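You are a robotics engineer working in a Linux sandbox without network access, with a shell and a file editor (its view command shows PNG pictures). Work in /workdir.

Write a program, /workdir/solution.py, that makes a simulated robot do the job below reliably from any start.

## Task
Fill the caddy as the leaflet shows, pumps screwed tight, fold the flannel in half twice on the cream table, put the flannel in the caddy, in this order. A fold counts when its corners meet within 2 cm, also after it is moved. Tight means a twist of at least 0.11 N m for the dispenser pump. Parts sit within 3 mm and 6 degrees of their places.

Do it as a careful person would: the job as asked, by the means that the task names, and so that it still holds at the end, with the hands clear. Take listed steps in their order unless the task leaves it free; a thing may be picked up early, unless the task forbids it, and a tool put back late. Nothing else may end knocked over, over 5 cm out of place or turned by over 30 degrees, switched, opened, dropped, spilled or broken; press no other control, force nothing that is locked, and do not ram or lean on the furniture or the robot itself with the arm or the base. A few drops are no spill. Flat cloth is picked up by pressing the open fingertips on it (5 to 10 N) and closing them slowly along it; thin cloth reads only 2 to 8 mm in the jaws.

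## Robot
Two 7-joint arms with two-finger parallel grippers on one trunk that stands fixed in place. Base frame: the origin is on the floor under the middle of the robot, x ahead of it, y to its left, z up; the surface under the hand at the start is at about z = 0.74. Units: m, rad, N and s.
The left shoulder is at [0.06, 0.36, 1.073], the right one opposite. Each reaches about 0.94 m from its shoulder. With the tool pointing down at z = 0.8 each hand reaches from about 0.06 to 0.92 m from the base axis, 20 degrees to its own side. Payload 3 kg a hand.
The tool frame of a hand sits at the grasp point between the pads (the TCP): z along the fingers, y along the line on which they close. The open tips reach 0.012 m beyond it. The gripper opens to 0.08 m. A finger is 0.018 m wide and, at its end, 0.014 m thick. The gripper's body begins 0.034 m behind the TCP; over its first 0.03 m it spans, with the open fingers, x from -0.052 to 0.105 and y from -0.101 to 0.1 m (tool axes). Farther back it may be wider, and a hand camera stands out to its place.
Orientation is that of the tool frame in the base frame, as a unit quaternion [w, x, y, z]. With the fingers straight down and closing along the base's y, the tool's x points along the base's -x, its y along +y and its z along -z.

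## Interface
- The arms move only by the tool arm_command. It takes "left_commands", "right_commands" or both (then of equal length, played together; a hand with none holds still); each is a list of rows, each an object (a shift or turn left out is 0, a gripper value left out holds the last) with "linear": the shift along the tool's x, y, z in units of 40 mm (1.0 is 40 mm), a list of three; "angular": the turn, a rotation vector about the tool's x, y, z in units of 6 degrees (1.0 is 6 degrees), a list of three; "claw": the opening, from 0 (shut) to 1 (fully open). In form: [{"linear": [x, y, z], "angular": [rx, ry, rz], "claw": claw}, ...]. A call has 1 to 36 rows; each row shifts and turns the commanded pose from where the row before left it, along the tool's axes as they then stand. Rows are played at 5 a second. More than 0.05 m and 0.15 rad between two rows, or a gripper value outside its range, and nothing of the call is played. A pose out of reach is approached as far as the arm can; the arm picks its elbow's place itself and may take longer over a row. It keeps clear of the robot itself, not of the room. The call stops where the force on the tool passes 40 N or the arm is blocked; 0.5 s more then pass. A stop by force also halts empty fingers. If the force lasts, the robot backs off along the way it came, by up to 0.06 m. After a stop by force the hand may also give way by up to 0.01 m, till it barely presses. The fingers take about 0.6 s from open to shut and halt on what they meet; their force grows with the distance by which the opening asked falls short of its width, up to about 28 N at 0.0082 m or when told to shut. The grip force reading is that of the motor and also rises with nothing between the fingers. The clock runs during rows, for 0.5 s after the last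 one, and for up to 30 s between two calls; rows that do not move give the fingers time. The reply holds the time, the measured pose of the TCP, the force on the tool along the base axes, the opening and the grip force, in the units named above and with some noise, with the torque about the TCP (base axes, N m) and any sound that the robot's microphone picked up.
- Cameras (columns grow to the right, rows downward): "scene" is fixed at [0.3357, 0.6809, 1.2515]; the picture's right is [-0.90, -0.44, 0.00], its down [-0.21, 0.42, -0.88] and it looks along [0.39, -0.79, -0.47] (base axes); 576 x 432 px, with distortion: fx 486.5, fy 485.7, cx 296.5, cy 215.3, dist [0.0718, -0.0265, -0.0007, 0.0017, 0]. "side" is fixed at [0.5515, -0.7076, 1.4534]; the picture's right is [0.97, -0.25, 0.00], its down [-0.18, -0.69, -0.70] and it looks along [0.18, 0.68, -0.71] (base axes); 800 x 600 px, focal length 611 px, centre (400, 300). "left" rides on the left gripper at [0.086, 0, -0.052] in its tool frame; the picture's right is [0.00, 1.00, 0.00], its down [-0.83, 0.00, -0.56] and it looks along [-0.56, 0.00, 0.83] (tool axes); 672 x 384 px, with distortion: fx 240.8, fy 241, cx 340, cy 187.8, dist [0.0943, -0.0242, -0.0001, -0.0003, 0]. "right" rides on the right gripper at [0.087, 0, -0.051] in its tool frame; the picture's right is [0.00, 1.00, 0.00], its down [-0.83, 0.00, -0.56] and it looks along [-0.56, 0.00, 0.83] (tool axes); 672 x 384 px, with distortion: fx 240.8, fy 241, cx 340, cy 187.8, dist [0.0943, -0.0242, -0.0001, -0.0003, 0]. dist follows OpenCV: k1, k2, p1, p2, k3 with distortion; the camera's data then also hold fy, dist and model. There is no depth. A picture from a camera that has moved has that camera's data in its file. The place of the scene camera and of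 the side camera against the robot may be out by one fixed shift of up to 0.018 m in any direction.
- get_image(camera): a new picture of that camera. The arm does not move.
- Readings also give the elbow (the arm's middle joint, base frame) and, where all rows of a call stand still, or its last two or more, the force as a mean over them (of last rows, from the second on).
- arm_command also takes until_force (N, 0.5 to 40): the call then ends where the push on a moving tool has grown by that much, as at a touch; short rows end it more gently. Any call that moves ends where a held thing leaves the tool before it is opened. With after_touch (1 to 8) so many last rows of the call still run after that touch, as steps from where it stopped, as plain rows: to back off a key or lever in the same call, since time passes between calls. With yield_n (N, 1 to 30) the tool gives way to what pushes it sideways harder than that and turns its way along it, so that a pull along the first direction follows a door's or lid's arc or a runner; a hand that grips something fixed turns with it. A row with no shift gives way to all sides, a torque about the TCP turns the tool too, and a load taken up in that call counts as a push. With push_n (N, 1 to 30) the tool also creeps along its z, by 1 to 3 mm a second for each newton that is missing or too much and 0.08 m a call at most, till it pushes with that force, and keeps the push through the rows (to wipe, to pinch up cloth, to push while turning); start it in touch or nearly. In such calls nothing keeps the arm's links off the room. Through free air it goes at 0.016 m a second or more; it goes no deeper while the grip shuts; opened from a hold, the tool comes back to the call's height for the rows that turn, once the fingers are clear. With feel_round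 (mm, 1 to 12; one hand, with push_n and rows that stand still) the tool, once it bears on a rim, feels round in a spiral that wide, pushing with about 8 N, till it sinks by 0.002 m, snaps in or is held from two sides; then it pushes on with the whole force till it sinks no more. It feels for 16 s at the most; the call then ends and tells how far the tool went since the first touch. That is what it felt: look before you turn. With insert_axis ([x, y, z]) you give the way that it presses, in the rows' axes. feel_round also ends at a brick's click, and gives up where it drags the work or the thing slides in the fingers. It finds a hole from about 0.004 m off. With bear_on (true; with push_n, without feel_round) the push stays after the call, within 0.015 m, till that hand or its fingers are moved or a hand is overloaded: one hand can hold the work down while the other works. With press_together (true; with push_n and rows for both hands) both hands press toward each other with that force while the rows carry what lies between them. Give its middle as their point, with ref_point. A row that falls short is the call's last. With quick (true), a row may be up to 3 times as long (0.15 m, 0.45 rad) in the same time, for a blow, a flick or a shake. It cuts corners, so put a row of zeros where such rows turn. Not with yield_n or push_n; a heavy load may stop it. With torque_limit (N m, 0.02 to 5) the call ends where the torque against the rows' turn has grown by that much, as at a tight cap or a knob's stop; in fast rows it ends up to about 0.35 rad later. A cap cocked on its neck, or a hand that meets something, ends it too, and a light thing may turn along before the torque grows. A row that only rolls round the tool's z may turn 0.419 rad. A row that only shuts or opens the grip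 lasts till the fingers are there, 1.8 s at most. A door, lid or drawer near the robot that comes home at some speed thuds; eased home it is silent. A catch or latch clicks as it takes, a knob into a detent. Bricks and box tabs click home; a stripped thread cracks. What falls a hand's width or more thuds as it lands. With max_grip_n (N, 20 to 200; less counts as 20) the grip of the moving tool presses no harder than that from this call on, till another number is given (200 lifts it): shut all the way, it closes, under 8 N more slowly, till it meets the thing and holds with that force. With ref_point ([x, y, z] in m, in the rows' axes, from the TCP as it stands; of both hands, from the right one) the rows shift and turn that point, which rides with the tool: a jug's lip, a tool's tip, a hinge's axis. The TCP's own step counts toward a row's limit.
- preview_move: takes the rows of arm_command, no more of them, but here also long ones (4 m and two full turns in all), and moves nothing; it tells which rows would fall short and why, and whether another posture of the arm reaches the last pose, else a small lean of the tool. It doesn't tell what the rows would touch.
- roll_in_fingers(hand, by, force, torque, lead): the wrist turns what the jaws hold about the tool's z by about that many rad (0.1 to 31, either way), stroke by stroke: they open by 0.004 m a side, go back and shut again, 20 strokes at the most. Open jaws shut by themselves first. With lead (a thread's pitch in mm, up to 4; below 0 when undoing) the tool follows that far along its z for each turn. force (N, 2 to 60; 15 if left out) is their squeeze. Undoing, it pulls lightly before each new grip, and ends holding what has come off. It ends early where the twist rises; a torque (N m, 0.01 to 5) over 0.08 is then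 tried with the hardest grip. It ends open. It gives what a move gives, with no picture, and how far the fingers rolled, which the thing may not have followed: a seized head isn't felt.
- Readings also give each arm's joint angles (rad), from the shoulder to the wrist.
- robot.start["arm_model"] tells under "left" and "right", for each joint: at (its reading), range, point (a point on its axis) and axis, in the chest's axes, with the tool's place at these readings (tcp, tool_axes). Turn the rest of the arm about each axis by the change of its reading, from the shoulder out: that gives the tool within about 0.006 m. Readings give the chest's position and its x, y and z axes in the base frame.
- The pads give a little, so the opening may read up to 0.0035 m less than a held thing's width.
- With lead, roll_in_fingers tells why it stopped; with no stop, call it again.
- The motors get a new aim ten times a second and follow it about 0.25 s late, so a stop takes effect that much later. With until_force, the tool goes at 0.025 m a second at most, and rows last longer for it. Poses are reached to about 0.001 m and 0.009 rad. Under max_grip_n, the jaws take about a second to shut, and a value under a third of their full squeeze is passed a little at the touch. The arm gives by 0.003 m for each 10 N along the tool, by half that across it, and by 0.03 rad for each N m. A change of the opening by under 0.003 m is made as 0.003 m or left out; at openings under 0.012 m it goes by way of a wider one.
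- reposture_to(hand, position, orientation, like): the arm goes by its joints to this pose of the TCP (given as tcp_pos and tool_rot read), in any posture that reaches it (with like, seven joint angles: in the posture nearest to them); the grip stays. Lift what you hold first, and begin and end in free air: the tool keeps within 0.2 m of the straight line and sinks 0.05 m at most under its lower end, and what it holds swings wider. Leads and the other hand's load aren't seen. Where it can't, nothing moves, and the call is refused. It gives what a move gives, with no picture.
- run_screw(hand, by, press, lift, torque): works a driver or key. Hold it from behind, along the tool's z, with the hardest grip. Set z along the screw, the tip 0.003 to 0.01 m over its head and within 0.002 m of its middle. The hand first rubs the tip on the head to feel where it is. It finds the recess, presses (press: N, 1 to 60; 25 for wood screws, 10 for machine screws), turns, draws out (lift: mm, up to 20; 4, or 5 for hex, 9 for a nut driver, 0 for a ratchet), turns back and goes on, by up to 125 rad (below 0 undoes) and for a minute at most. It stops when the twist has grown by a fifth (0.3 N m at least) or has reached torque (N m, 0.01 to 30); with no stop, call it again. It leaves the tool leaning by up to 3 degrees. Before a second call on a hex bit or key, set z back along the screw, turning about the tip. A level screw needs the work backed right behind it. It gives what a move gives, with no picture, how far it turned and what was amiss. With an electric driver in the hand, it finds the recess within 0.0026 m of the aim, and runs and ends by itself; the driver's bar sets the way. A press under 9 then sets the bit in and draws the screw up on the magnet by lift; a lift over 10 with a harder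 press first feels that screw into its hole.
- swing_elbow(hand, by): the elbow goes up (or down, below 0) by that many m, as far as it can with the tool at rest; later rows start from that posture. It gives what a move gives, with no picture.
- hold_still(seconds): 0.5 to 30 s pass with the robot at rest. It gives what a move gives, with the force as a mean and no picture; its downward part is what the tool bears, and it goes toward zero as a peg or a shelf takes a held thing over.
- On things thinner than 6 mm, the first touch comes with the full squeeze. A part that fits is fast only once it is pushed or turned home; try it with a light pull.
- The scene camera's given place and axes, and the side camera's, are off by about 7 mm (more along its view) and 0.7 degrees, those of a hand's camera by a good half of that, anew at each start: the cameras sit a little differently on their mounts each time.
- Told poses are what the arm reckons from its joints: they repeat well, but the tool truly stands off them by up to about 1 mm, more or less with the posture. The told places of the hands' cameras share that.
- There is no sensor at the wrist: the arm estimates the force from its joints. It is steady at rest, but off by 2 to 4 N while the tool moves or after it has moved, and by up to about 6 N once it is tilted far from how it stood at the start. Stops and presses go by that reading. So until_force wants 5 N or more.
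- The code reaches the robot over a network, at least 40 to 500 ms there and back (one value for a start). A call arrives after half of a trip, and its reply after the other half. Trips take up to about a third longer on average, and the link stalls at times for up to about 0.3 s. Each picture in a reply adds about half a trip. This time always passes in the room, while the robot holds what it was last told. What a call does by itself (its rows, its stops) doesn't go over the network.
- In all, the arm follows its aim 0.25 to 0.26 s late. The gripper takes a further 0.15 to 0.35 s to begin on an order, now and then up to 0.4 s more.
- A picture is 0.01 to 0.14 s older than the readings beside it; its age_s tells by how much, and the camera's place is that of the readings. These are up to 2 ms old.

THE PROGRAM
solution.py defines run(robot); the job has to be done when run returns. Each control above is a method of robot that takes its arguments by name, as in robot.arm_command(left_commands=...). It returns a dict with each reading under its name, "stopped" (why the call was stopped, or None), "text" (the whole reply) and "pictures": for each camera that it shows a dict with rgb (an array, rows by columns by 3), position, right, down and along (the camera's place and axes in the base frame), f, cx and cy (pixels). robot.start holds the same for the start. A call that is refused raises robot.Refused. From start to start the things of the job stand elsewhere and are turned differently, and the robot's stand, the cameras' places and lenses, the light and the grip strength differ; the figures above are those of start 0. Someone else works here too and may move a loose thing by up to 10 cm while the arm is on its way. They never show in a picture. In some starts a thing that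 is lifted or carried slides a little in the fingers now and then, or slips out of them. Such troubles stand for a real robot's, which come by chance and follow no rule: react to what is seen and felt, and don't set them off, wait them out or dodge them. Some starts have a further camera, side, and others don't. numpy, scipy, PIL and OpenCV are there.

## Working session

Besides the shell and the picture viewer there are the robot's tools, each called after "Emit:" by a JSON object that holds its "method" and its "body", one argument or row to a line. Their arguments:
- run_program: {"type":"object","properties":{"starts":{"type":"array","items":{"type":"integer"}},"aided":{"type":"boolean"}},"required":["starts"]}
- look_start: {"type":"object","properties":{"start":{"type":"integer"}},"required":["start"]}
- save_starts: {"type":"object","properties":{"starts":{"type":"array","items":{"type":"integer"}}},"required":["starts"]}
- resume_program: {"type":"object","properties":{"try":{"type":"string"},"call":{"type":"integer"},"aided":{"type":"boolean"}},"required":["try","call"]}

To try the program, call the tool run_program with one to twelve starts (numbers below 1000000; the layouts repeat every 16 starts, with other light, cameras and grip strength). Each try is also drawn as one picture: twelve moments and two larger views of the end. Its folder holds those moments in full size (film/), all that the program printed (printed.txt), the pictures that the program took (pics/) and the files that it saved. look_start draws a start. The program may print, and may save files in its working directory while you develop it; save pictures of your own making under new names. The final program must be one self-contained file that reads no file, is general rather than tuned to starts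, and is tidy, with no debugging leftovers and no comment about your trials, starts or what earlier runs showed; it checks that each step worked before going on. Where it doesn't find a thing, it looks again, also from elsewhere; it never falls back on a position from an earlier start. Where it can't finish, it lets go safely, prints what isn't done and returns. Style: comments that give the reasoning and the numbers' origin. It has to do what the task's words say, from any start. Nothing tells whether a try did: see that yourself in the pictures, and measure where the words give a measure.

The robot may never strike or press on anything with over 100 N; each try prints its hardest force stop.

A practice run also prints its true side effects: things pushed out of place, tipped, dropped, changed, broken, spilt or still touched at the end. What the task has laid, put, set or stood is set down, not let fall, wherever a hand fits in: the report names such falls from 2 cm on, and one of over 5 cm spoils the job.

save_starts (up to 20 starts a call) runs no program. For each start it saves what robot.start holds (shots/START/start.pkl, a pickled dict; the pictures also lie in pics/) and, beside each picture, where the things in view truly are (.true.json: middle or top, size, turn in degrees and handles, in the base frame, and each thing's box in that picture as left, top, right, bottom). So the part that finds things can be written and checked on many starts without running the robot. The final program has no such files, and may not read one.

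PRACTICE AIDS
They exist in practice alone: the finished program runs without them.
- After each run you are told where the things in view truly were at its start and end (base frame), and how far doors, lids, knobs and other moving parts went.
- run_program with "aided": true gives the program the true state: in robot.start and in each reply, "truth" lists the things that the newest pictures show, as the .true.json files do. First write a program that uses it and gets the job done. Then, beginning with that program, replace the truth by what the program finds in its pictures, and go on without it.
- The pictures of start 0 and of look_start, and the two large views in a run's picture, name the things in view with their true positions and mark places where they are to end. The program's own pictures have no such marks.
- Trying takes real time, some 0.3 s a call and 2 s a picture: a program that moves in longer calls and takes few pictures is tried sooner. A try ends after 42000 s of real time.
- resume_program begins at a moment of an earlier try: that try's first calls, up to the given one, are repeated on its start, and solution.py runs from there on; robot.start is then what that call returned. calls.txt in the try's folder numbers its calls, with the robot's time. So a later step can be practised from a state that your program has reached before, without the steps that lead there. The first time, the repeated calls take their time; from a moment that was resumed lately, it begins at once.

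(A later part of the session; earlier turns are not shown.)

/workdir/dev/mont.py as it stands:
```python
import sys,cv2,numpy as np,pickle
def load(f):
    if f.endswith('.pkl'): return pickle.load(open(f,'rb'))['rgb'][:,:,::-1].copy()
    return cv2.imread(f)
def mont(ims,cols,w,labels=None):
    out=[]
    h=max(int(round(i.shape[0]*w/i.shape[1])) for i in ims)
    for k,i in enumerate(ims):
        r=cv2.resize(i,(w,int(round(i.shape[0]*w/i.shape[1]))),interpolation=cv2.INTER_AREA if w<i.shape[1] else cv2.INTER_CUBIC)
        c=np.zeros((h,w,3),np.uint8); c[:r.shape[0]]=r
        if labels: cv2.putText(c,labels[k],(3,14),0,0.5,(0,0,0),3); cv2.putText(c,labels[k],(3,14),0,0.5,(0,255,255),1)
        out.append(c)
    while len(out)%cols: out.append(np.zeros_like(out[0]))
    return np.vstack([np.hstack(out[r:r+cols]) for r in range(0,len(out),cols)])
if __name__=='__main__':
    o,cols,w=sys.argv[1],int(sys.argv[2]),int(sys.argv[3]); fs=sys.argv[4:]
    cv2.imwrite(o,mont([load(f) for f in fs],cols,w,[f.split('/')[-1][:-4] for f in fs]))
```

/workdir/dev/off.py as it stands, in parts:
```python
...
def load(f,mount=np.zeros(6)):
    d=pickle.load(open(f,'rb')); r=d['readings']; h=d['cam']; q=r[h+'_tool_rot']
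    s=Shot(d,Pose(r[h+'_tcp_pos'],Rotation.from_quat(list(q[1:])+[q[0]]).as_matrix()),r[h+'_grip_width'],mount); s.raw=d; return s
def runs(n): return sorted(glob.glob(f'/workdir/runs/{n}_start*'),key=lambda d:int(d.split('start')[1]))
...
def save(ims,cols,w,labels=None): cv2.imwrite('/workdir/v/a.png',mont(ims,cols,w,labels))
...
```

Emit:
{"method": "run_program", "body": {
  "starts": [884,900,916,932,948,964],
  "aided": true
}}

```text
start 884: the program crashed; ended at 351 s after 166 calls; force stops 0; side effects: none; picture: runs/055_start884/film.png
truly, at the start (base frame, m): caddy middle [0.851, -0.329, 0.755], turned -92.0 degrees; hand wash bottle middle [0.633, -0.181, 0.789], turned -79.0 degrees; hand lotion bottle middle [0.636, -0.295, 0.789], turned -102.0 degrees; soap bar middle [0.705, -0.157, 0.771], turned 8.0 degrees; dispenser pump middle [0.639, -0.427, 0.805], turned -108.0 degrees; dispenser pump middle [0.62, -0.484, 0.805], turned -108.0 degrees; flannel middle [0.765, 0.273, 0.761], its own corners [[0.864, 0.296, 0.744], [0.808, 0.173, 0.743], [0.818, 0.22, 0.769], [0.692, 0.39, 0.743]], 31% lying open; cream table top [0.915, -0.02, 0.74], turned -90.0 degrees; caddy top [0.85, -0.36, 0.746], turned -92.0 degrees; pump holder middle [0.636, -0.457, 0.777], turned -108.0 degrees
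truly, at the end (base frame, m): caddy middle [0.851, -0.329, 0.755], turned -92.0 degrees; hand wash bottle middle [0.633, -0.181, 0.789], turned -79.0 degrees; hand lotion bottle middle [0.636, -0.295, 0.789], turned -102.0 degrees; soap bar middle [0.705, -0.157, 0.771], turned 8.0 degrees; dispenser pump middle [0.639, -0.427, 0.805], turned -108.0 degrees; dispenser pump middle [0.62, -0.484, 0.805], turned -108.0 degrees; flannel middle [0.666, 0.052, 0.755], its own corners [[0.601, -0.012, 0.748], [0.59, 0.0, 0.743], [0.604, -0.016, 0.762], [0.604, -0.008, 0.754]], 26% lying open; cream table top [0.915, -0.02, 0.74], turned -90.0 degrees; caddy top [0.85, -0.36, 0.746], turned -92.0 degrees; pump holder middle [0.636, -0.457, 0.777], turned -108.0 degrees
Folding anew: the flannel's corners lie 30 mm apart.
[(10, 11), (21, 24)] ['drag', 'spre', 'firs', 'seco', 'lay_', 'open', 'spre', 'firs', 'seco'] 2127
Traceback (most recent call last):
  File "solution.py", line 2385, in run
    raise RuntimeError('practice harness only, not the job')
RuntimeError: practice harness only, not the job

start 900: the program crashed; ended at 328 s after 167 calls; force stops 0; side effects: none; picture: runs/055_start900/film.png
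truly, at the start (base frame, m): caddy middle [0.851, -0.329, 0.755], turned -92.0 degrees; hand wash bottle middle [0.633, -0.181, 0.789], turned -79.0 degrees; hand lotion bottle middle [0.636, -0.295, 0.789], turned -102.0 degrees; soap bar middle [0.705, -0.157, 0.771], turned 8.0 degrees; dispenser pump middle [0.639, -0.427, 0.805], turned -108.0 degrees; dispenser pump middle [0.62, -0.484, 0.805], turned -108.0 degrees; flannel middle [0.765, 0.273, 0.761], its own corners [[0.864, 0.296, 0.744], [0.808, 0.173, 0.743], [0.818, 0.22, 0.769], [0.692, 0.39, 0.743]], 31% lying open; cream table top [0.915, -0.02, 0.74], turned -90.0 degrees; caddy top [0.85, -0.36, 0.746], turned -92.0 degrees; pump holder middle [0.636, -0.457, 0.777], turned -108.0 degrees
truly, at the end (base frame, m): caddy middle [0.851, -0.329, 0.755], turned -92.0 degrees; hand wash bottle middle [0.633, -0.181, 0.789], turned -79.0 degrees; hand lotion bottle middle [0.636, -0.295, 0.789], turned -102.0 degrees; soap bar middle [0.705, -0.157, 0.771], turned 8.0 degrees; dispenser pump middle [0.639, -0.427, 0.805], turned -108.0 degrees; dispenser pump middle [0.62, -0.484, 0.805], turned -108.0 degrees; flannel middle [0.662, 0.061, 0.755], its own corners [[0.592, 0.001, 0.75], [0.588, 0.003, 0.743], [0.607, 0.003, 0.763], [0.59, 0.009, 0.761]], 26% lying open; cream table top [0.915, -0.02, 0.74], turned -90.0 degrees; caddy top [0.85, -0.36, 0.746], turned -92.0 degrees; pump holder middle [0.636, -0.457, 0.777], turned -108.0 degrees
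Folding anew: the flannel's corners lie 30 mm apart.
[(8, 11), (19, 12)] ['drag', 'spre', 'firs', 'seco', 'lay_', 'open', 'spre', 'firs', 'seco'] 2014
Traceback (most recent call last):
  File "solution.py", line 2385, in run
    raise RuntimeError('practice harness only, not the job')
RuntimeError: practice harness only, not the job

start 916: the program crashed; ended at 407 s after 192 calls; force stops 0; side effects: none; picture: runs/055_start916/film.png
truly, at the start (base frame, m): caddy middle [0.851, -0.329, 0.755], turned -92.0 degrees; hand wash bottle middle [0.633, -0.181, 0.789], turned -79.0 degrees; hand lotion bottle middle [0.636, -0.295, 0.789], turned -102.0 degrees; soap bar middle [0.705, -0.157, 0.771], turned 8.0 degrees; dispenser pump middle [0.639, -0.427, 0.805], turned -108.0 degrees; dispenser pump middle [0.62, -0.484, 0.805], turned -108.0 degrees; flannel middle [0.765, 0.273, 0.761], its own corners [[0.864, 0.296, 0.744], [0.808, 0.173, 0.743], [0.818, 0.22, 0.769], [0.692, 0.39, 0.743]], 31% lying open; cream table top [0.915, -0.02, 0.74], turned -90.0 degrees; caddy top [0.85, -0.36, 0.746], turned -92.0 degrees
truly, at the end (base frame, m): caddy middle [0.851, -0.329, 0.755], turned -92.0 degrees; hand wash bottle middle [0.633, -0.181, 0.789], turned -79.0 degrees; hand lotion bottle middle [0.636, -0.295, 0.789], turned -102.0 degrees; soap bar middle [0.705, -0.157, 0.771], turned 8.0 degrees; dispenser pump middle [0.639, -0.427, 0.805], turned -108.0 degrees; dispenser pump middle [0.62, -0.484, 0.805], turned -108.0 degrees; flannel middle [0.66, 0.058, 0.754], its own corners [[0.586, 0.004, 0.762], [0.588, 0.003, 0.743], [0.587, 0.004, 0.749], [0.585, 0.019, 0.754]], 26% lying open; cream table top [0.915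, -0.02, 0.74], turned -90.0 degrees; caddy top [0.85, -0.36, 0.746], turned -92.0 degrees; pump holder middle [0.636, -0.457, 0.777], turned -108.0 degrees
Folding anew: the flannel's corners lie 30 mm apart.
[(9, 12), (16, 15)] ['drag', 'spre', 'firs', 'seco', 'lay_', 'open', 'lay_', 'open', 'spre', 'firs', 'seco'] 2641
Traceback (most recent call last):
  File "solution.py", line 2385, in run
    raise RuntimeError('practice harness only, not the job')
RuntimeError: practice harness only, not the job

start 932: the program crashed; ended at 341 s after 167 calls; force stops 0; side effects: none; picture: runs/055_start932/film.png
truly, at the start (base frame, m): caddy middle [0.851, -0.329, 0.755], turned -92.0 degrees; hand wash bottle middle [0.633, -0.181, 0.789], turned -79.0 degrees; hand lotion bottle middle [0.636, -0.295, 0.789], turned -102.0 degrees; soap bar middle [0.705, -0.157, 0.771], turned 8.0 degrees; dispenser pump middle [0.639, -0.427, 0.805], turned -108.0 degrees; dispenser pump middle [0.62, -0.484, 0.805], turned -108.0 degrees; flannel middle [0.765, 0.273, 0.761], its own corners [[0.864, 0.296, 0.744], [0.808, 0.173, 0.743], [0.818, 0.22, 0.769], [0.692, 0.39, 0.743]], 31% lying open; cream table top [0.915, -0.02, 0.74], turned -90.0 degrees; caddy top [0.85, -0.36, 0.746], turned -92.0 degrees; pump holder middle [0.636, -0.457, 0.777], turned -108.0 degrees
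truly, at the end (base frame, m): caddy middle [0.851, -0.329, 0.755], turned -92.0 degrees; hand wash bottle middle [0.633, -0.181, 0.789], turned -79.0 degrees; hand lotion bottle middle [0.636, -0.295, 0.789], turned -102.0 degrees; soap bar middle [0.705, -0.157, 0.771], turned 8.0 degrees; dispenser pump middle [0.639, -0.427, 0.805], turned -108.0 degrees; dispenser pump middle [0.62, -0.484, 0.805], turned -108.0 degrees; flannel middle [0.661, 0.052, 0.753], its own corners [[0.595, -0.014, 0.749], [0.588, -0.006, 0.743], [0.611, -0.009, 0.769], [0.594, -0.013, 0.756]], 28% lying open; cream table top [0.915, -0.02, 0.74], turned -90.0 degrees; caddy top [0.85, -0.36, 0.746], turned -92.0 degrees; pump holder middle [0.636, -0.457, 0.777], turned -108.0 degrees
Folding anew: the flannel's corners lie 30 mm apart.
[(12, 12), (23, 28)] ['drag', 'spre', 'firs', 'seco', 'lay_', 'open', 'spre', 'firs', 'seco'] 2103
Traceback (most recent call last):
  File "solution.py", line 2385, in run
    raise RuntimeError('practice harness only, not the job')
RuntimeError: practice harness only, not the job

start 948: the program crashed; ended at 490 s after 201 calls; force stops 0; side effects: none; picture: runs/055_start948/film.png
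truly, at the start (base frame, m): caddy middle [0.851, -0.329, 0.755], turned -92.0 degrees; hand wash bottle middle [0.633, -0.181, 0.789], turned -79.0 degrees; hand lotion bottle middle [0.636, -0.295, 0.789], turned -102.0 degrees; soap bar middle [0.705, -0.157, 0.771], turned 8.0 degrees; dispenser pump middle [0.639, -0.427, 0.805], turned -108.0 degrees; dispenser pump middle [0.62, -0.484, 0.805], turned -108.0 degrees; flannel middle [0.765, 0.273, 0.761], its own corners [[0.864, 0.296, 0.744], [0.808, 0.173, 0.743], [0.818, 0.22, 0.769], [0.692, 0.39, 0.743]], 31% lying open; cream table top [0.915, -0.02, 0.74], turned -90.0 degrees; caddy top [0.85, -0.36, 0.746], turned -92.0 degrees; pump holder middle [0.636, -0.457, 0.777], turned -108.0 degrees
truly, at the end (base frame, m): caddy middle [0.851, -0.329, 0.755], turned -92.0 degrees; hand wash bottle middle [0.633, -0.181, 0.789], turned -79.0 degrees; hand lotion bottle middle [0.636, -0.295, 0.789], turned -102.0 degrees; soap bar middle [0.705, -0.157, 0.771], turned 8.0 degrees; dispenser pump middle [0.639, -0.427, 0.805], turned -108.0 degrees; dispenser pump middle [0.62, -0.484, 0.805], turned -108.0 degrees; flannel middle [0.658, 0.058, 0.754], its own corners [[0.59, 0.0, 0.762], [0.589, -0.004, 0.743], [0.591, -0.003, 0.749], [0.585, 0.017, 0.759]], 27% lying open; cream table top [0.915, -0.02, 0.74], turned -90.0 degrees; caddy top [0.85, -0.36, 0.746], turned -92.0 degrees; pump holder middle [0.636, -0.457, 0.777], turned -108.0 degrees
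Folding anew: the flannel's corners lie 30 mm apart.
[(23, 18), (21, 20)] ['drag', 'spre', 'firs', 'seco', 'lay_', 'open', 'lay_', 'open', 'spre', 'firs', 'seco'] 3014
Traceback (most recent call last):
  File "solution.py", line 2385, in run
    raise RuntimeError('practice harness only, not the job')
RuntimeError: practice harness only, not the job

start 964: the program crashed; ended at 457 s after 204 calls; force stops 0; side effects: none; picture: runs/055_start964/film.png
truly, at the start (base frame, m): caddy middle [0.851, -0.329, 0.755], turned -92.0 degrees; hand wash bottle middle [0.633, -0.181, 0.789], turned -79.0 degrees; hand lotion bottle middle [0.636, -0.295, 0.789], turned -102.0 degrees; soap bar middle [0.705, -0.157, 0.771], turned 8.0 degrees; dispenser pump middle [0.639, -0.427, 0.805], turned -108.0 degrees; dispenser pump middle [0.62, -0.484, 0.805], turned -108.0 degrees; flannel middle [0.765, 0.273, 0.761], its own corners [[0.864, 0.296, 0.744], [0.808, 0.173, 0.743], [0.818, 0.22, 0.769], [0.692, 0.39, 0.743]], 31% lying open; cream table top [0.915, -0.02, 0.74], turned -90.0 degrees; caddy top [0.85, -0.36, 0.746], turned -92.0 degrees; pump holder middle [0.636, -0.457, 0.777], turned -108.0 degrees
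truly, at the end (base frame, m): caddy middle [0.851, -0.329, 0.755], turned -92.0 degrees; hand wash bottle middle [0.633, -0.181, 0.789], turned -79.0 degrees; hand lotion bottle middle [0.636, -0.295, 0.789], turned -102.0 degrees; soap bar middle [0.705, -0.157, 0.771], turned 8.0 degrees; dispenser pump middle [0.639, -0.427, 0.805], turned -108.0 degrees; dispenser pump middle [0.62, -0.484, 0.805], turned -108.0 degrees; flannel middle [0.799, 0.188, 0.747], its own corners [[0.747, 0.365, 0.748], [0.637, 0.113, 0.743], [0.843, 0.019, 0.755], [0.852, 0.289, 0.784]], 77% lying open; cream table top [0.915, -0.02, 0.74], turned -90.0 degrees; caddy top [0.85, -0.36, 0.746], turned -92.0 degrees; pump holder middle [0.636, -0.457, 0.777], turned -108.0 degrees
Folding anew: the flannel's corners lie 30 mm apart.
Trying again: the flannel does not come to lie neatly
EXC enough
[(14, 14)] ['drag', 'spre', 'firs', 'seco', 'lay_', 'open', 'lay_', 'open', 'lay_', 'open', 'lay_', 'open'] 3066
Traceback (most recent call last):
  File "solution.py", line 2385, in run
    raise RuntimeError('practice harness only, not the job')
RuntimeError: practice harness only, not the job
```

```bash
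cd /workdir; cat src/[0-9]*.py > solution.py; cat > /tmp/ov.py <<'E'
from off import *
ims=[];lab=[]
for d in runs(sys.argv[1]):
    n=0
    for f in sorted(glob.glob(d+'/shot_*.pkl')):
        r=pickle.load(open(f,'rb'))
        if r['cam']=='left' and abs(r['position'][2]-1.072)<0.004:
            n+=1
            if n>2: ims.append(r['rgb'][0:260,170:520,::-1].copy()); lab.append(d[-3:]+' '+f[-7:-4])
print(len(ims)); save(ims,9,190,lab)
E
./py /tmp/ov.py 055; for d in runs/055_*; do echo $d; grep -E "^fold1|^fold " $d/log.txt | cut -c1-130; done
```

```text
57
runs/055_start884
fold1 cloth [[0.61, 0.269, 0.743], [0.603, 0.24, 0.748], [0.604, -0.01, 0.748], [0.607, -0.009, 0.743]] open 0.51 top 0.767 #64 t=
fold cloth [[0.6, 0.001, 0.763], [0.598, 0.005, 0.755], [0.602, -0.003, 0.748], [0.606, -0.001, 0.743]] open 0.26 top 0.784 #79 t=
fold1 cloth [[0.602, -0.014, 0.752], [0.59, -0.008, 0.743], [0.611, 0.269, 0.745], [0.605, 0.237, 0.754]] open 0.52 top 0.767 #144
fold cloth [[0.601, -0.012, 0.748], [0.59, 0.0, 0.743], [0.604, -0.016, 0.762], [0.604, -0.008, 0.754]] open 0.26 top 0.79 #159 t=
runs/055_start900
fold1 cloth [[0.616, 0.271, 0.743], [0.607, 0.244, 0.75], [0.602, -0.009, 0.749], [0.603, -0.008, 0.743]] open 0.51 top 0.767 #65 
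fold cloth [[0.599, 0.002, 0.767], [0.596, 0.003, 0.754], [0.601, -0.003, 0.749], [0.603, 0.0, 0.743]] open 0.26 top 0.782 #80 t=1
fold1 cloth [[0.594, -0.006, 0.751], [0.589, -0.005, 0.743], [0.608, 0.273, 0.743], [0.6, 0.242, 0.748]] open 0.52 top 0.767 #145 
fold cloth [[0.592, 0.001, 0.75], [0.588, 0.003, 0.743], [0.607, 0.003, 0.763], [0.59, 0.009, 0.761]] open 0.26 top 0.787 #160 t=3
runs/055_start916
fold1 cloth [[0.612, 0.269, 0.743], [0.603, 0.243, 0.75], [0.599, -0.007, 0.749], [0.6, -0.007, 0.743]] open 0.5 top 0.767 #63 t=1
fold cloth [[0.597, -0.004, 0.765], [0.592, 0.001, 0.754], [0.599, -0.004, 0.748], [0.6, 0.0, 0.743]] open 0.27 top 0.784 #78 t=15
fold1 cloth [[0.607, 0.273, 0.744], [0.588, -0.002, 0.743], [0.587, 0.001, 0.748], [0.604, 0.244, 0.749]] open 0.52 top 0.764 #170
fold cloth [[0.586, 0.004, 0.762], [0.588, 0.003, 0.743], [0.587, 0.004, 0.749], [0.585, 0.019, 0.754]] open 0.26 top 0.775 #185 t
runs/055_start932
fold1 cloth [[0.615, 0.272, 0.743], [0.608, 0.244, 0.748], [0.602, -0.002, 0.745], [0.61, -0.007, 0.743]] open 0.51 top 0.767 #65 
fold cloth [[0.6, -0.001, 0.762], [0.599, 0.005, 0.754], [0.601, -0.001, 0.748], [0.61, 0.0, 0.743]] open 0.26 top 0.783 #80 t=153
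fold1 cloth [[0.597, -0.016, 0.75], [0.588, -0.011, 0.743], [0.607, 0.267, 0.743], [0.601, 0.242, 0.752]] open 0.52 top 0.768 #145
fold cloth [[0.595, -0.014, 0.749], [0.588, -0.006, 0.743], [0.611, -0.009, 0.769], [0.594, -0.013, 0.756]] open 0.28 top 0.791 #1
runs/055_start948
fold1 cloth [[0.613, 0.271, 0.743], [0.604, 0.245, 0.748], [0.593, -0.004, 0.743], [0.604, -0.008, 0.743]] open 0.51 top 0.767 #63
fold cloth [[0.598, 0.012, 0.768], [0.587, 0.017, 0.759], [0.591, 0.002, 0.745], [0.603, 0.0, 0.743]] open 0.26 top 0.785 #78 t=17
fold1 cloth [[0.609, 0.274, 0.744], [0.589, -0.003, 0.743], [0.591, 0.001, 0.749], [0.603, 0.239, 0.748]] open 0.52 top 0.763 #179
fold cloth [[0.59, 0.0, 0.762], [0.589, -0.004, 0.743], [0.591, -0.003, 0.749], [0.585, 0.017, 0.759]] open 0.27 top 0.775 #194 t=
runs/055_start964
fold1 cloth [[0.614, 0.269, 0.743], [0.611, 0.244, 0.749], [0.594, 0.0, 0.744], [0.603, -0.007, 0.743]] open 0.51 top 0.767 #65 t=
fold cloth [[0.591, 0.008, 0.762], [0.594, 0.007, 0.755], [0.593, 0.005, 0.748], [0.603, 0.001, 0.743]] open 0.26 top 0.784 #80 t=
```

View /workdir/v/a.png

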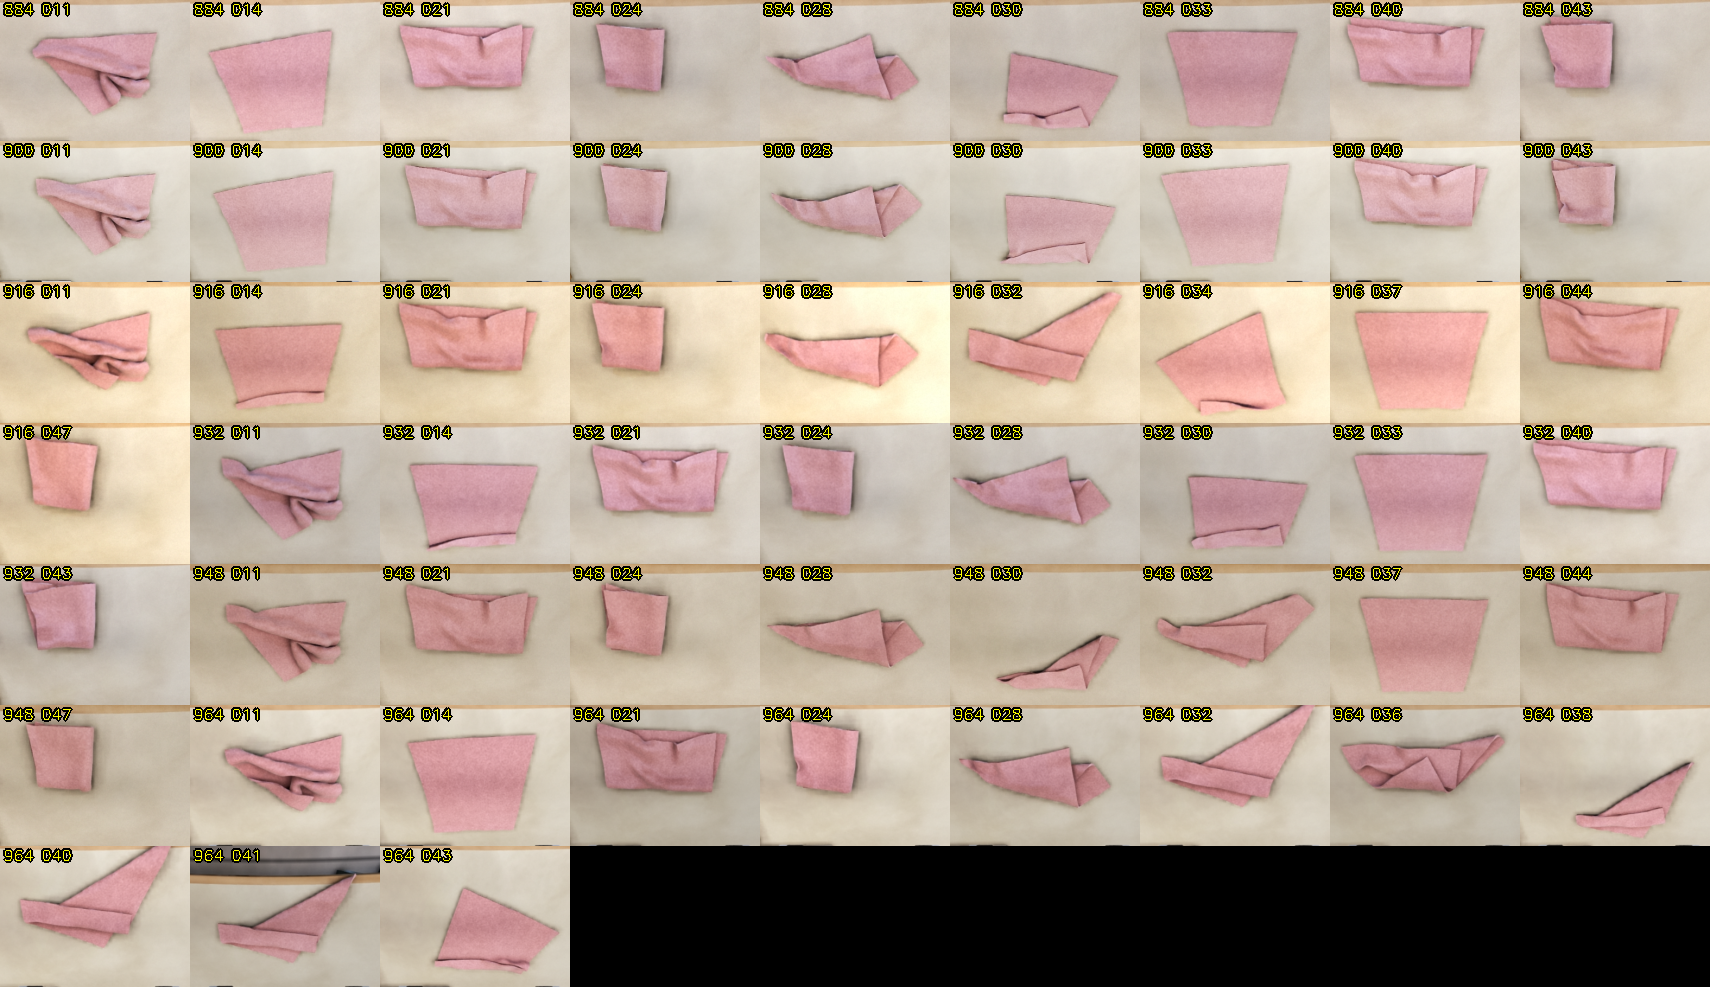

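```bash
cd /workdir; cat src/[0-9]*.py > solution.py; python3 dev/lint.py | grep -v "unused local"; python3 -c "import runpy; print(callable(runpy.run_path('solution.py')['run']))"; mkdir -p src_056; cp src/*.py src_056/; cp solution.py src_056/solution_clean.py; diff src_054/solution_clean.py solution.py; md5sum solution.py; ps aux --sort=-%cpu | head -4
```

```text
twice []
unused []
lines 2322 longest 127
True
10a11
> from scipy.ndimage import grey_closing
750a752,753
>     # A cleft that is lower than a layer is only the gap between two of them.
>     ends = grey_closing(ends, round(LAYER / cell) + 1)
1762c1765
< GAP, FOLDINGS = 0.018, 5
---
> GAP, FOLDINGS = 0.019, 5
2112c2115
<         return max(now, later + 0.002)      # the settling is known less well than what is seen
---
>         return max(now, later + 0.001)      # the settling is known less well than what is seen
2127c2130,2132
<         not help again, and the flannel is laid anew. Only the first heap is worth a drag."""
---
>         not help again, and the flannel is laid anew. Only the first heap is worth a drag. The first fold
>         follows a spreading only: then the hem lies near, and the fingers take it without a slant that
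>         would twist the cloth."""
2131c2136,2137
<         elif max(left_fault, right_fault) < 0.005 and 0.265 < dist(left, right) < 0.295 and outline.area > 0.055:
---
>         elif (self.steps[-1:] == [self.spread] and max(left_fault, right_fault) < 0.005
>               and 0.265 < dist(left, right) < 0.295 and outline.area > 0.055):
4e098730094fe19c65cad0904dc17552  solution.py
USER       PID %CPU %MEM    VSZ   RSS TTY      STAT START   TIME COMMAND
root         1  0.4  0.3  67984 15320 ?        S<Ll Dec29  11:10 /process_api --firecracker-init --addr 0.0.0.0:2024 --max-ws-buffer-size 32768 --block-local-connections --log-vsock-port 5002 --control-vsock-port 5001 --listen-vsock-port 2024 --tcp-readiness-only --auth-required
root     30466  0.1  0.0      0     0 ?        I    20:26   0:00 [kdamond.0]
```

Emit:
{"method": "run_program", "body": {
  "starts": [1038,1039,1040,1041,1042,1043,1044,1045,1046,1047,1048,1049]
}}

```text
start 1038: the program ran to its end; ended at 603 s after 219 calls; force stops 0; side effects: none; picture: runs/056_start1038/film.png
truly, at the start (base frame, m): caddy middle [0.838, -0.345, 0.755], turned -111.0 degrees; hand wash bottle middle [0.703, -0.111, 0.789], turned -72.0 degrees; hand lotion bottle middle [0.608, -0.301, 0.789], turned -120.0 degrees; soap bar middle [0.622, -0.224, 0.771], turned 29.0 degrees; dispenser pump middle [0.603, -0.381, 0.805], turned -93.0 degrees; dispenser pump middle [0.599, -0.441, 0.805], turned -93.0 degrees; flannel middle [0.765, 0.273, 0.761], its own corners [[0.864, 0.296, 0.744], [0.808, 0.173, 0.743], [0.818, 0.22, 0.769], [0.692, 0.39, 0.743]], 31% lying open; cream table top [0.915, -0.02, 0.74], turned -90.0 degrees; caddy top [0.828, -0.374, 0.746], turned -111.0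 degrees; pump holder middle [0.608, -0.411, 0.777], turned -93.0 degrees
truly, at the end (base frame, m): caddy middle [0.835, -0.35, 0.755], turned -101.0 degrees; hand wash bottle middle [0.785, -0.244, 0.795], turned -101.0 degrees; hand lotion bottle middle [0.919, -0.268, 0.795], turned 79.0 degrees; soap bar middle [0.852, -0.256, 0.777], turned -101.0 degrees; dispenser pump middle [0.912, -0.266, 0.822], turned -100.0 degrees; dispenser pump middle [0.778, -0.244, 0.822], turned -88.0 degrees; flannel middle [0.819, -0.378, 0.76], its own corners [[0.738, -0.415, 0.77], [0.74, -0.41, 0.763], [0.736, -0.424, 0.754], [0.735, -0.42, 0.749]], 26% lying open; cream table top [0.915, -0.02, 0.74], turned -90.0 degrees; caddy top [0.829, -0.381, 0.746], turned -101.0 degrees; pump holder middle [0.608, -0.411, 0.777], turned -93.0 degrees

start 1039: the program ran to its end; ended at 680 s after 253 calls; force stops 0; side effects: none; picture: runs/056_start1039/film.png
truly, at the start (base frame, m): caddy middle [0.847, -0.291, 0.755], turned -93.0 degrees; hand wash bottle middle [0.724, -0.109, 0.789], turned -74.0 degrees; hand lotion bottle middle [0.659, -0.299, 0.789], turned -98.0 degrees; soap bar middle [0.721, -0.028, 0.771], turned -17.0 degrees; dispenser pump middle [0.646, -0.384, 0.805], turned -74.0 degrees; dispenser pump middle [0.663, -0.441, 0.805], turned -74.0 degrees; flannel middle [0.765, 0.273, 0.761], its own corners [[0.864, 0.297, 0.744], [0.808, 0.173, 0.743], [0.818, 0.22, 0.769], [0.692, 0.39, 0.743]], 31% lying open; cream table top [0.915, -0.02, 0.74], turned -90.0 degrees; caddy top [0.845, -0.322, 0.746], turned -93.0 degrees; pump holder middle [0.661, -0.411, 0.777], turned -74.0 degrees
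truly, at the end (base frame, m): caddy middle [0.827, -0.292, 0.755], turned -92.0 degrees; hand wash bottle middle [0.763, -0.192, 0.795], turned -92.0 degrees; hand lotion bottle middle [0.898, -0.197, 0.795], turned -2.0 degrees; soap bar middle [0.831, -0.195, 0.777], turned -93.0 degrees; dispenser pump middle [0.891, -0.198, 0.822], turned -88.0 degrees; dispenser pump middle [0.756, -0.193, 0.822], turned -83.0 degrees; flannel middle [0.818, -0.313, 0.759], its own corners [[0.746, -0.361, 0.771], [0.744, -0.368, 0.762], [0.74, -0.365, 0.754], [0.741, -0.361, 0.749]], 27% lying open; cream table top [0.915, -0.02, 0.74], turned -90.0 degrees; caddy top [0.826, -0.323, 0.746], turned -92.0 degrees; pump holder middle [0.661, -0.411, 0.777], turned -74.0 degrees

start 1040: the program ran to its end; ended at 809 s after 290 calls; force stops 0; side effects: none; picture: runs/056_start1040/film.png
truly, at the start (base frame, m): caddy middle [0.823, -0.261, 0.755], turned -95.0 degrees; hand wash bottle middle [0.597, -0.214, 0.789], turned -89.0 degrees; hand lotion bottle middle [0.65, -0.313, 0.789], turned -86.0 degrees; soap bar middle [0.634, -0.119, 0.771], turned -3.0 degrees; dispenser pump middle [0.64, -0.386, 0.805], turned -90.0 degrees; dispenser pump middle [0.641, -0.446, 0.805], turned -90.0 degrees; flannel middle [0.765, 0.273, 0.761], its own corners [[0.864, 0.296, 0.744], [0.808, 0.173, 0.743], [0.818, 0.22, 0.769], [0.692, 0.39, 0.743]], 31% lying open; cream table top [0.915, -0.02, 0.74], turned -90.0 degrees; caddy top [0.82, -0.292, 0.746], turned -95.0 degrees; pump holder middle [0.648, -0.416, 0.777], turned -90.0 degrees
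truly, at the end (base frame, m): caddy middle [0.801, -0.28, 0.755], turned -84.0 degrees; hand wash bottle middle [0.724, -0.191, 0.795], turned -84.0 degrees; hand lotion bottle middle [0.858, -0.177, 0.795], turned -174.0 degrees; soap bar middle [0.79, -0.185, 0.777], turned -84.0 degrees; dispenser pump middle [0.851, -0.179, 0.822], turned -78.0 degrees; dispenser pump middle [0.717, -0.193, 0.822], turned -77.0 degrees; flannel middle [0.791, -0.303, 0.759], its own corners [[0.719, -0.358, 0.771], [0.72, -0.364, 0.761], [0.72, -0.362, 0.755], [0.722, -0.361, 0.749]], 27% lying open; cream table top [0.915, -0.02, 0.74], turned -90.0 degrees; caddy top [0.804, -0.311, 0.746], turned -84.0 degrees; pump holder middle [0.648, -0.416, 0.777], turned -90.0 degrees
Trying again: the hand lotion slipped out of the fingers

start 1041: the program ran to its end; ended at 661 s after 241 calls; force stops 0; side effects: none; picture: runs/056_start1041/film.png
truly, at the start (base frame, m): caddy middle [0.837, -0.288, 0.755], turned -62.0 degrees; hand wash bottle middle [0.614, -0.2, 0.789], turned -79.0 degrees; hand lotion bottle middle [0.643, -0.324, 0.789], turned -70.0 degrees; soap bar middle [0.639, -0.087, 0.771], turned 14.0 degrees; dispenser pump middle [0.629, -0.403, 0.805], turned -101.0 degrees; dispenser pump middle [0.618, -0.462, 0.805], turned -101.0 degrees; flannel middle [0.765, 0.273, 0.761], its own corners [[0.864, 0.296, 0.744], [0.808, 0.173, 0.743], [0.818, 0.22, 0.769], [0.692, 0.39, 0.743]], 31% lying open; cream table top [0.915, -0.02, 0.74], turned -90.0 degrees; caddy top [0.851, -0.316, 0.746], turned -62.0 degrees; pump holder middle [0.63, -0.434, 0.777], turned -101.0 degrees
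truly, at the end (base frame, m): caddy middle [0.816, -0.289, 0.755], turned -63.0 degrees; hand wash bottle middle [0.712, -0.234, 0.795], turned -63.0 degrees; hand lotion bottle middle [0.832, -0.173, 0.795], turned 27.0 degrees; soap bar middle [0.773, -0.204, 0.777], turned 117.0 degrees; dispenser pump middle [0.826, -0.177, 0.822], turned -62.0 degrees; dispenser pump middle [0.706, -0.237, 0.822], turned -60.0 degrees; flannel middle [0.822, -0.327, 0.759], its own corners [[0.789, -0.409, 0.769], [0.788, -0.41, 0.762], [0.796, -0.418, 0.754], [0.792, -0.412, 0.749]], 26% lying open; cream table top [0.915, -0.02, 0.74], turned -90.0 degrees; caddy top [0.83, -0.317, 0.746], turned -63.0 degrees; pump holder middle [0.63, -0.434, 0.777], turned -101.0 degrees

start 1042: the program ran to its end; ended at 904 s after 333 calls; force stops 0; side effects: none; picture: runs/056_start1042/film.png
truly, at the start (base frame, m): caddy middle [0.829, -0.226, 0.755], turned -111.0 degrees; hand wash bottle middle [0.649, -0.221, 0.789], turned -93.0 degrees; hand lotion bottle middle [0.616, -0.29, 0.789], turned -80.0 degrees; soap bar middle [0.667, -0.001, 0.771], turned 22.0 degrees; dispenser pump middle [0.657, -0.442, 0.805], turned -111.0 degrees; dispenser pump middle [0.636, -0.499, 0.805], turned -111.0 degrees; flannel middle [0.765, 0.273, 0.761], its own corners [[0.864, 0.296, 0.744], [0.808, 0.173, 0.743], [0.818, 0.22, 0.769], [0.692, 0.39, 0.743]], 31% lying open; cream table top [0.915, -0.02, 0.74], turned -90.0 degrees; caddy top [0.818, -0.255, 0.746], turned -111.0 degrees; pump holder middle [0.653, -0.473, 0.777], turned -111.0 degrees
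truly, at the end (base frame, m): caddy middle [0.827, -0.229, 0.755], turned -113.0 degrees; hand wash bottle middle [0.802, -0.112, 0.795], turned -23.0 degrees; hand lotion bottle middle [0.927, -0.167, 0.795], turned -114.0 degrees; soap bar middle [0.865, -0.14, 0.777], turned 67.0 degrees; dispenser pump middle [0.921, -0.163, 0.822], turned -116.0 degrees; dispenser pump middle [0.796, -0.11, 0.822], turned -111.0 degrees; flannel middle [0.811, -0.254, 0.76], its own corners [[0.725, -0.277, 0.77], [0.727, -0.28, 0.762], [0.722, -0.284, 0.755], [0.724, -0.28, 0.749]], 26% lying open; cream table top [0.915, -0.02, 0.74], turned -90.0 degrees; caddy top [0.815, -0.257, 0.746], turned -113.0 degrees; pump holder middle [0.653, -0.473, 0.777], turned -111.0 degrees
Trying again: the soap slipped out of the fingers

start 1043: the program ran to its end; ended at 713 s after 253 calls; force stops 0; side effects: none; picture: runs/056_start1043/film.png
truly, at the start (base frame, m): caddy middle [0.831, -0.212, 0.755], turned -93.0 degrees; hand wash bottle middle [0.656, -0.208, 0.789], turned -117.0 degrees; hand lotion bottle middle [0.664, -0.309, 0.789], turned -105.0 degrees; soap bar middle [0.654, -0.003, 0.771], turned 16.0 degrees; dispenser pump middle [0.674, -0.449, 0.805], turned -122.0 degrees; dispenser pump middle [0.642, -0.501, 0.805], turned -122.0 degrees; flannel middle [0.765, 0.273, 0.761], its own corners [[0.864, 0.297, 0.744], [0.808, 0.173, 0.743], [0.818, 0.22, 0.769], [0.692, 0.39, 0.743]], 31% lying open; cream table top [0.915, -0.02, 0.74], turned -90.0 degrees; caddy top [0.829, -0.243, 0.746], turned -93.0 degrees; pump holder middle [0.664, -0.479, 0.777], turned -122.0 degrees
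truly, at the end (base frame, m): caddy middle [0.827, -0.232, 0.755], turned -96.0 degrees; hand wash bottle middle [0.768, -0.129, 0.795], turned 175.0 degrees; hand lotion bottle middle [0.903, -0.142, 0.795], turned -96.0 degrees; soap bar middle [0.836, -0.137, 0.777], turned -96.0 degrees; dispenser pump middle [0.896, -0.142, 0.822], turned -94.0 degrees; dispenser pump middle [0.761, -0.13, 0.822], turned -87.0 degrees; flannel middle [0.81, -0.264, 0.759], its own corners [[0.735, -0.313, 0.772], [0.735, -0.318, 0.762], [0.737, -0.321, 0.754], [0.737, -0.315, 0.749]], 26% lying open; cream table top [0.915, -0.02, 0.74], turned -90.0 degrees; caddy top [0.824, -0.263, 0.746], turned -96.0 degrees; pump holder middle [0.664, -0.479, 0.777], turned -122.0 degrees

start 1044: the program ran to its end; ended at 673 s after 252 calls; force stops 0; side effects: none; picture: runs/056_start1044/film.png
truly, at the start (base frame, m): caddy middle [0.851, -0.329, 0.755], turned -92.0 degrees; hand wash bottle middle [0.633, -0.181, 0.789], turned -79.0 degrees; hand lotion bottle middle [0.636, -0.295, 0.789], turned -102.0 degrees; soap bar middle [0.705, -0.157, 0.771], turned 8.0 degrees; dispenser pump middle [0.639, -0.427, 0.805], turned -108.0 degrees; dispenser pump middle [0.62, -0.484, 0.805], turned -108.0 degrees; flannel middle [0.765, 0.273, 0.761], its own corners [[0.864, 0.296, 0.744], [0.808, 0.173, 0.743], [0.818, 0.22, 0.769], [0.692, 0.39, 0.743]], 31% lying open; cream table top [0.915, -0.02, 0.74], turned -90.0 degrees; caddy top [0.85, -0.36, 0.746], turned -92.0 degrees; pump holder middle [0.636, -0.457, 0.777], turned -108.0 degrees
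truly, at the end (base frame, m): caddy middle [0.836, -0.304, 0.755], turned -94.0 degrees; hand wash bottle middle [0.774, -0.203, 0.795], turned -94.0 degrees; hand lotion bottle middle [0.91, -0.212, 0.795], turned -94.0 degrees; soap bar middle [0.842, -0.207, 0.777], turned 86.0 degrees; dispenser pump middle [0.903, -0.211, 0.822], turned -92.0 degrees; dispenser pump middle [0.767, -0.203, 0.822], turned -92.0 degrees; flannel middle [0.827, -0.338, 0.759], its own corners [[0.76, -0.395, 0.771], [0.759, -0.397, 0.762], [0.753, -0.397, 0.754], [0.752, -0.39, 0.749]], 26% lying open; cream table top [0.915, -0.02, 0.74], turned -90.0 degrees; caddy top [0.834, -0.335, 0.746], turned -94.0 degrees; pump holder middle [0.636, -0.457, 0.777], turned -108.0 degrees
Trying again: the caddy is not where it was

start 1045: the program ran to its end; ended at 679 s after 239 calls; force stops 0; side effects: none; picture: runs/056_start1045/film.png
truly, at the start (base frame, m): caddy middle [0.816, -0.211, 0.755], turned -87.0 degrees; hand wash bottle middle [0.613, -0.192, 0.789], turned -92.0 degrees; hand lotion bottle middle [0.647, -0.305, 0.789], turned -75.0 degrees; soap bar middle [0.597, -0.13, 0.771], turned 3.0 degrees; dispenser pump middle [0.677, -0.401, 0.805], turned -122.0 degrees; dispenser pump middle [0.645, -0.451, 0.805], turned -122.0 degrees; flannel middle [0.765, 0.273, 0.761], its own corners [[0.864, 0.296, 0.744], [0.808, 0.173, 0.743], [0.818, 0.22, 0.769], [0.692, 0.39, 0.743]], 31% lying open; cream table top [0.915, -0.02, 0.74], turned -90.0 degrees; caddy top [0.818, -0.242, 0.746], turned -87.0 degrees; pump holder middle [0.667, -0.43, 0.777], turned -122.0 degrees
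truly, at the end (base frame, m): caddy middle [0.818, -0.228, 0.755], turned -98.0 degrees; hand wash bottle middle [0.763, -0.123, 0.795], turned -98.0 degrees; hand lotion bottle middle [0.898, -0.142, 0.795], turned -9.0 degrees; soap bar middle [0.831, -0.133, 0.777], turned 82.0 degrees; dispenser pump middle [0.891, -0.14, 0.822], turned -103.0 degrees; dispenser pump middle [0.756, -0.122, 0.822], turned -97.0 degrees; flannel middle [0.8, -0.253, 0.759], its own corners [[0.73, -0.307, 0.772], [0.727, -0.31, 0.761], [0.726, -0.309, 0.754], [0.728, -0.303, 0.749]], 26% lying open; cream table top [0.915, -0.02, 0.74], turned -90.0 degrees; caddy top [0.814, -0.258, 0.746], turned -98.0 degrees; pump holder middle [0.667, -0.43, 0.777], turned -122.0 degrees
Trying again: the hand lotion is not where it was

start 1046: the program ran to its end; ended at 658 s after 230 calls; force stops 0; side effects: none; picture: runs/056_start1046/film.png
truly, at the start (base frame, m): caddy middle [0.826, -0.237, 0.755], turned -108.0 degrees; hand wash bottle middle [0.612, -0.203, 0.789], turned -68.0 degrees; hand lotion bottle middle [0.608, -0.318, 0.789], turned -85.0 degrees; soap bar middle [0.604, -0.095, 0.771], turned 28.0 degrees; dispenser pump middle [0.72, -0.471, 0.805], turned -97.0 degrees; dispenser pump middle [0.713, -0.531, 0.805], turned -97.0 degrees; flannel middle [0.765, 0.273, 0.761], its own corners [[0.864, 0.296, 0.744], [0.808, 0.173, 0.743], [0.818, 0.22, 0.769], [0.692, 0.39, 0.743]], 31% lying open; cream table top [0.915, -0.02, 0.74], turned -90.0 degrees; caddy top [0.816, -0.267, 0.746], turned -108.0 degrees; pump holder middle [0.723, -0.502, 0.777], turned -97.0 degrees
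truly, at the end (base frame, m): caddy middle [0.825, -0.277, 0.755], turned -107.0 degrees; hand wash bottle middle [0.787, -0.165, 0.795], turned -107.0 degrees; hand lotion bottle middle [0.917, -0.204, 0.795], turned -107.0 degrees; soap bar middle [0.852, -0.185, 0.777], turned 73.0 degrees; dispenser pump middle [0.91, -0.203, 0.822], turned -100.0 degrees; dispenser pump middle [0.78, -0.163, 0.822], turned -108.0 degrees; flannel middle [0.812, -0.304, 0.76], its own corners [[0.732, -0.335, 0.77], [0.728, -0.345, 0.76], [0.728, -0.33, 0.756], [0.727, -0.329, 0.75]], 28% lying open; cream table top [0.915, -0.02, 0.74], turned -90.0 degrees; caddy top [0.816, -0.307, 0.746], turned -107.0 degrees; pump holder middle [0.723, -0.502, 0.777], turned -97.0 degrees

start 1047: the program ran to its end; ended at 613 s after 230 calls; force stops 0; side effects: none; picture: runs/056_start1047/film.png
truly, at the start (base frame, m): caddy middle [0.822, -0.213, 0.755], turned -98.0 degrees; hand wash bottle middle [0.655, -0.182, 0.789], turned -87.0 degrees; hand lotion bottle middle [0.608, -0.307, 0.789], turned -91.0 degrees; soap bar middle [0.636, -0.024, 0.771], turned 32.0 degrees; dispenser pump middle [0.629, -0.403, 0.805], turned -98.0 degrees; dispenser pump middle [0.621, -0.462, 0.805], turned -98.0 degrees; flannel middle [0.765, 0.273, 0.761], its own corners [[0.864, 0.296, 0.744], [0.808, 0.173, 0.743], [0.818, 0.22, 0.769], [0.692, 0.39, 0.743]], 31% lying open; cream table top [0.915, -0.02, 0.74], turned -90.0 degrees; caddy top [0.817, -0.244, 0.746], turned -98.0 degrees; pump holder middle [0.632, -0.433, 0.777], turned -98.0 degrees
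truly, at the end (base frame, m): caddy middle [0.814, -0.215, 0.755], turned -98.0 degrees; hand wash bottle middle [0.759, -0.109, 0.795], turned -98.0 degrees; hand lotion bottle middle [0.894, -0.128, 0.795], turned -8.0 degrees; soap bar middle [0.827, -0.119, 0.777], turned 82.0 degrees; dispenser pump middle [0.887, -0.128, 0.822], turned -90.0 degrees; dispenser pump middle [0.752, -0.109, 0.822], turned -91.0 degrees; flannel middle [0.8, -0.241, 0.759], its own corners [[0.731, -0.295, 0.771], [0.728, -0.293, 0.761], [0.724, -0.297, 0.755], [0.726, -0.295, 0.749]], 26% lying open; cream table top [0.915, -0.02, 0.74], turned -90.0 degrees; caddy top [0.81, -0.245, 0.746], turned -98.0 degrees; pump holder middle [0.632, -0.433, 0.777], turned -98.0 degrees

start 1048: the program ran to its end; ended at 704 s after 243 calls; force stops 0; side effects: none; picture: runs/056_start1048/film.png
truly, at the start (base frame, m): caddy middle [0.852, -0.306, 0.755], turned -106.0 degrees; hand wash bottle middle [0.65, -0.189, 0.789], turned -106.0 degrees; hand lotion bottle middle [0.673, -0.277, 0.789], turned -104.0 degrees; soap bar middle [0.721, -0.101, 0.771], turned 0.0 degrees; dispenser pump middle [0.655, -0.45, 0.805], turned -90.0 degrees; dispenser pump middle [0.655, -0.51, 0.805], turned -90.0 degrees; flannel middle [0.765, 0.273, 0.761], its own corners [[0.864, 0.297, 0.744], [0.808, 0.173, 0.743], [0.818, 0.22, 0.769], [0.692, 0.39, 0.743]], 31% lying open; cream table top [0.915, -0.02, 0.74], turned -90.0 degrees; caddy top [0.843, -0.336, 0.746], turned -106.0 degrees; pump holder middle [0.662, -0.48, 0.777], turned -90.0 degrees
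truly, at the end (base frame, m): caddy middle [0.829, -0.282, 0.755], turned -106.0 degrees; hand wash bottle middle [0.791, -0.17, 0.795], turned 164.0 degrees; hand lotion bottle middle [0.921, -0.207, 0.795], turned -106.0 degrees; soap bar middle [0.855, -0.189, 0.777], turned -106.0 degrees; dispenser pump middle [0.913, -0.206, 0.822], turned -98.0 degrees; dispenser pump middle [0.784, -0.168, 0.822], turned -104.0 degrees; flannel middle [0.813, -0.307, 0.76], its own corners [[0.731, -0.344, 0.77], [0.731, -0.34, 0.763], [0.731, -0.352, 0.754], [0.731, -0.345, 0.749]], 26% lying open; cream table top [0.915, -0.02, 0.74], turned -90.0 degrees; caddy top [0.821, -0.312, 0.746], turned -106.0 degrees; pump holder middle [0.662, -0.48, 0.777], turned -90.0 degrees

start 1049: the program ran to its end; ended at 1019 s after 418 calls; force stops 0; side effects: none; picture: runs/056_start1049/film.png
truly, at the start (base frame, m): caddy middle [0.839, -0.325, 0.755], turned -75.0 degrees; hand wash bottle middle [0.636, -0.204, 0.789], turned -79.0 degrees; hand lotion bottle middle [0.614, -0.285, 0.789], turned -64.0 degrees; soap bar middle [0.719, -0.009, 0.771], turned -9.0 degrees; dispenser pump middle [0.627, -0.363, 0.805], turned -90.0 degrees; dispenser pump middle [0.627, -0.423, 0.805], turned -90.0 degrees; flannel middle [0.765, 0.273, 0.761], its own corners [[0.864, 0.296, 0.744], [0.808, 0.173, 0.743], [0.818, 0.22, 0.769], [0.692, 0.39, 0.743]], 31% lying open; cream table top [0.915, -0.02, 0.74], turned -90.0 degrees; caddy top [0.847, -0.355, 0.746], turned -75.0 degrees; pump holder middle [0.634, -0.393, 0.777], turned -90.0 degrees
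truly, at the end (base frame, m): caddy middle [0.815, -0.326, 0.755], turned -75.0 degrees; hand wash bottle middle [0.725, -0.251, 0.795], turned 15.0 degrees; hand lotion bottle middle [0.855, -0.215, 0.795], turned 15.0 degrees; soap bar middle [0.79, -0.234, 0.777], turned -75.0 degrees; dispenser pump middle [0.848, -0.218, 0.822], turned -68.0 degrees; dispenser pump middle [0.718, -0.254, 0.822], turned -69.0 degrees; flannel middle [0.825, -0.36, 0.759], its own corners [[0.786, -0.446, 0.755], [0.788, -0.441, 0.762], [0.788, -0.441, 0.768], [0.78, -0.441, 0.749]], 27% lying open; cream table top [0.915, -0.02, 0.74], turned -90.0 degrees; caddy top [0.823, -0.356, 0.746], turned -75.0 degrees; pump holder middle [0.634, -0.393, 0.777], turned -90.0 degrees
Folding anew: the flannel's corners lie 25 mm apart.
Folding anew: the flannel's corners lie 20 mm apart.
Trying again: the flannel does not come to lie neatly
```

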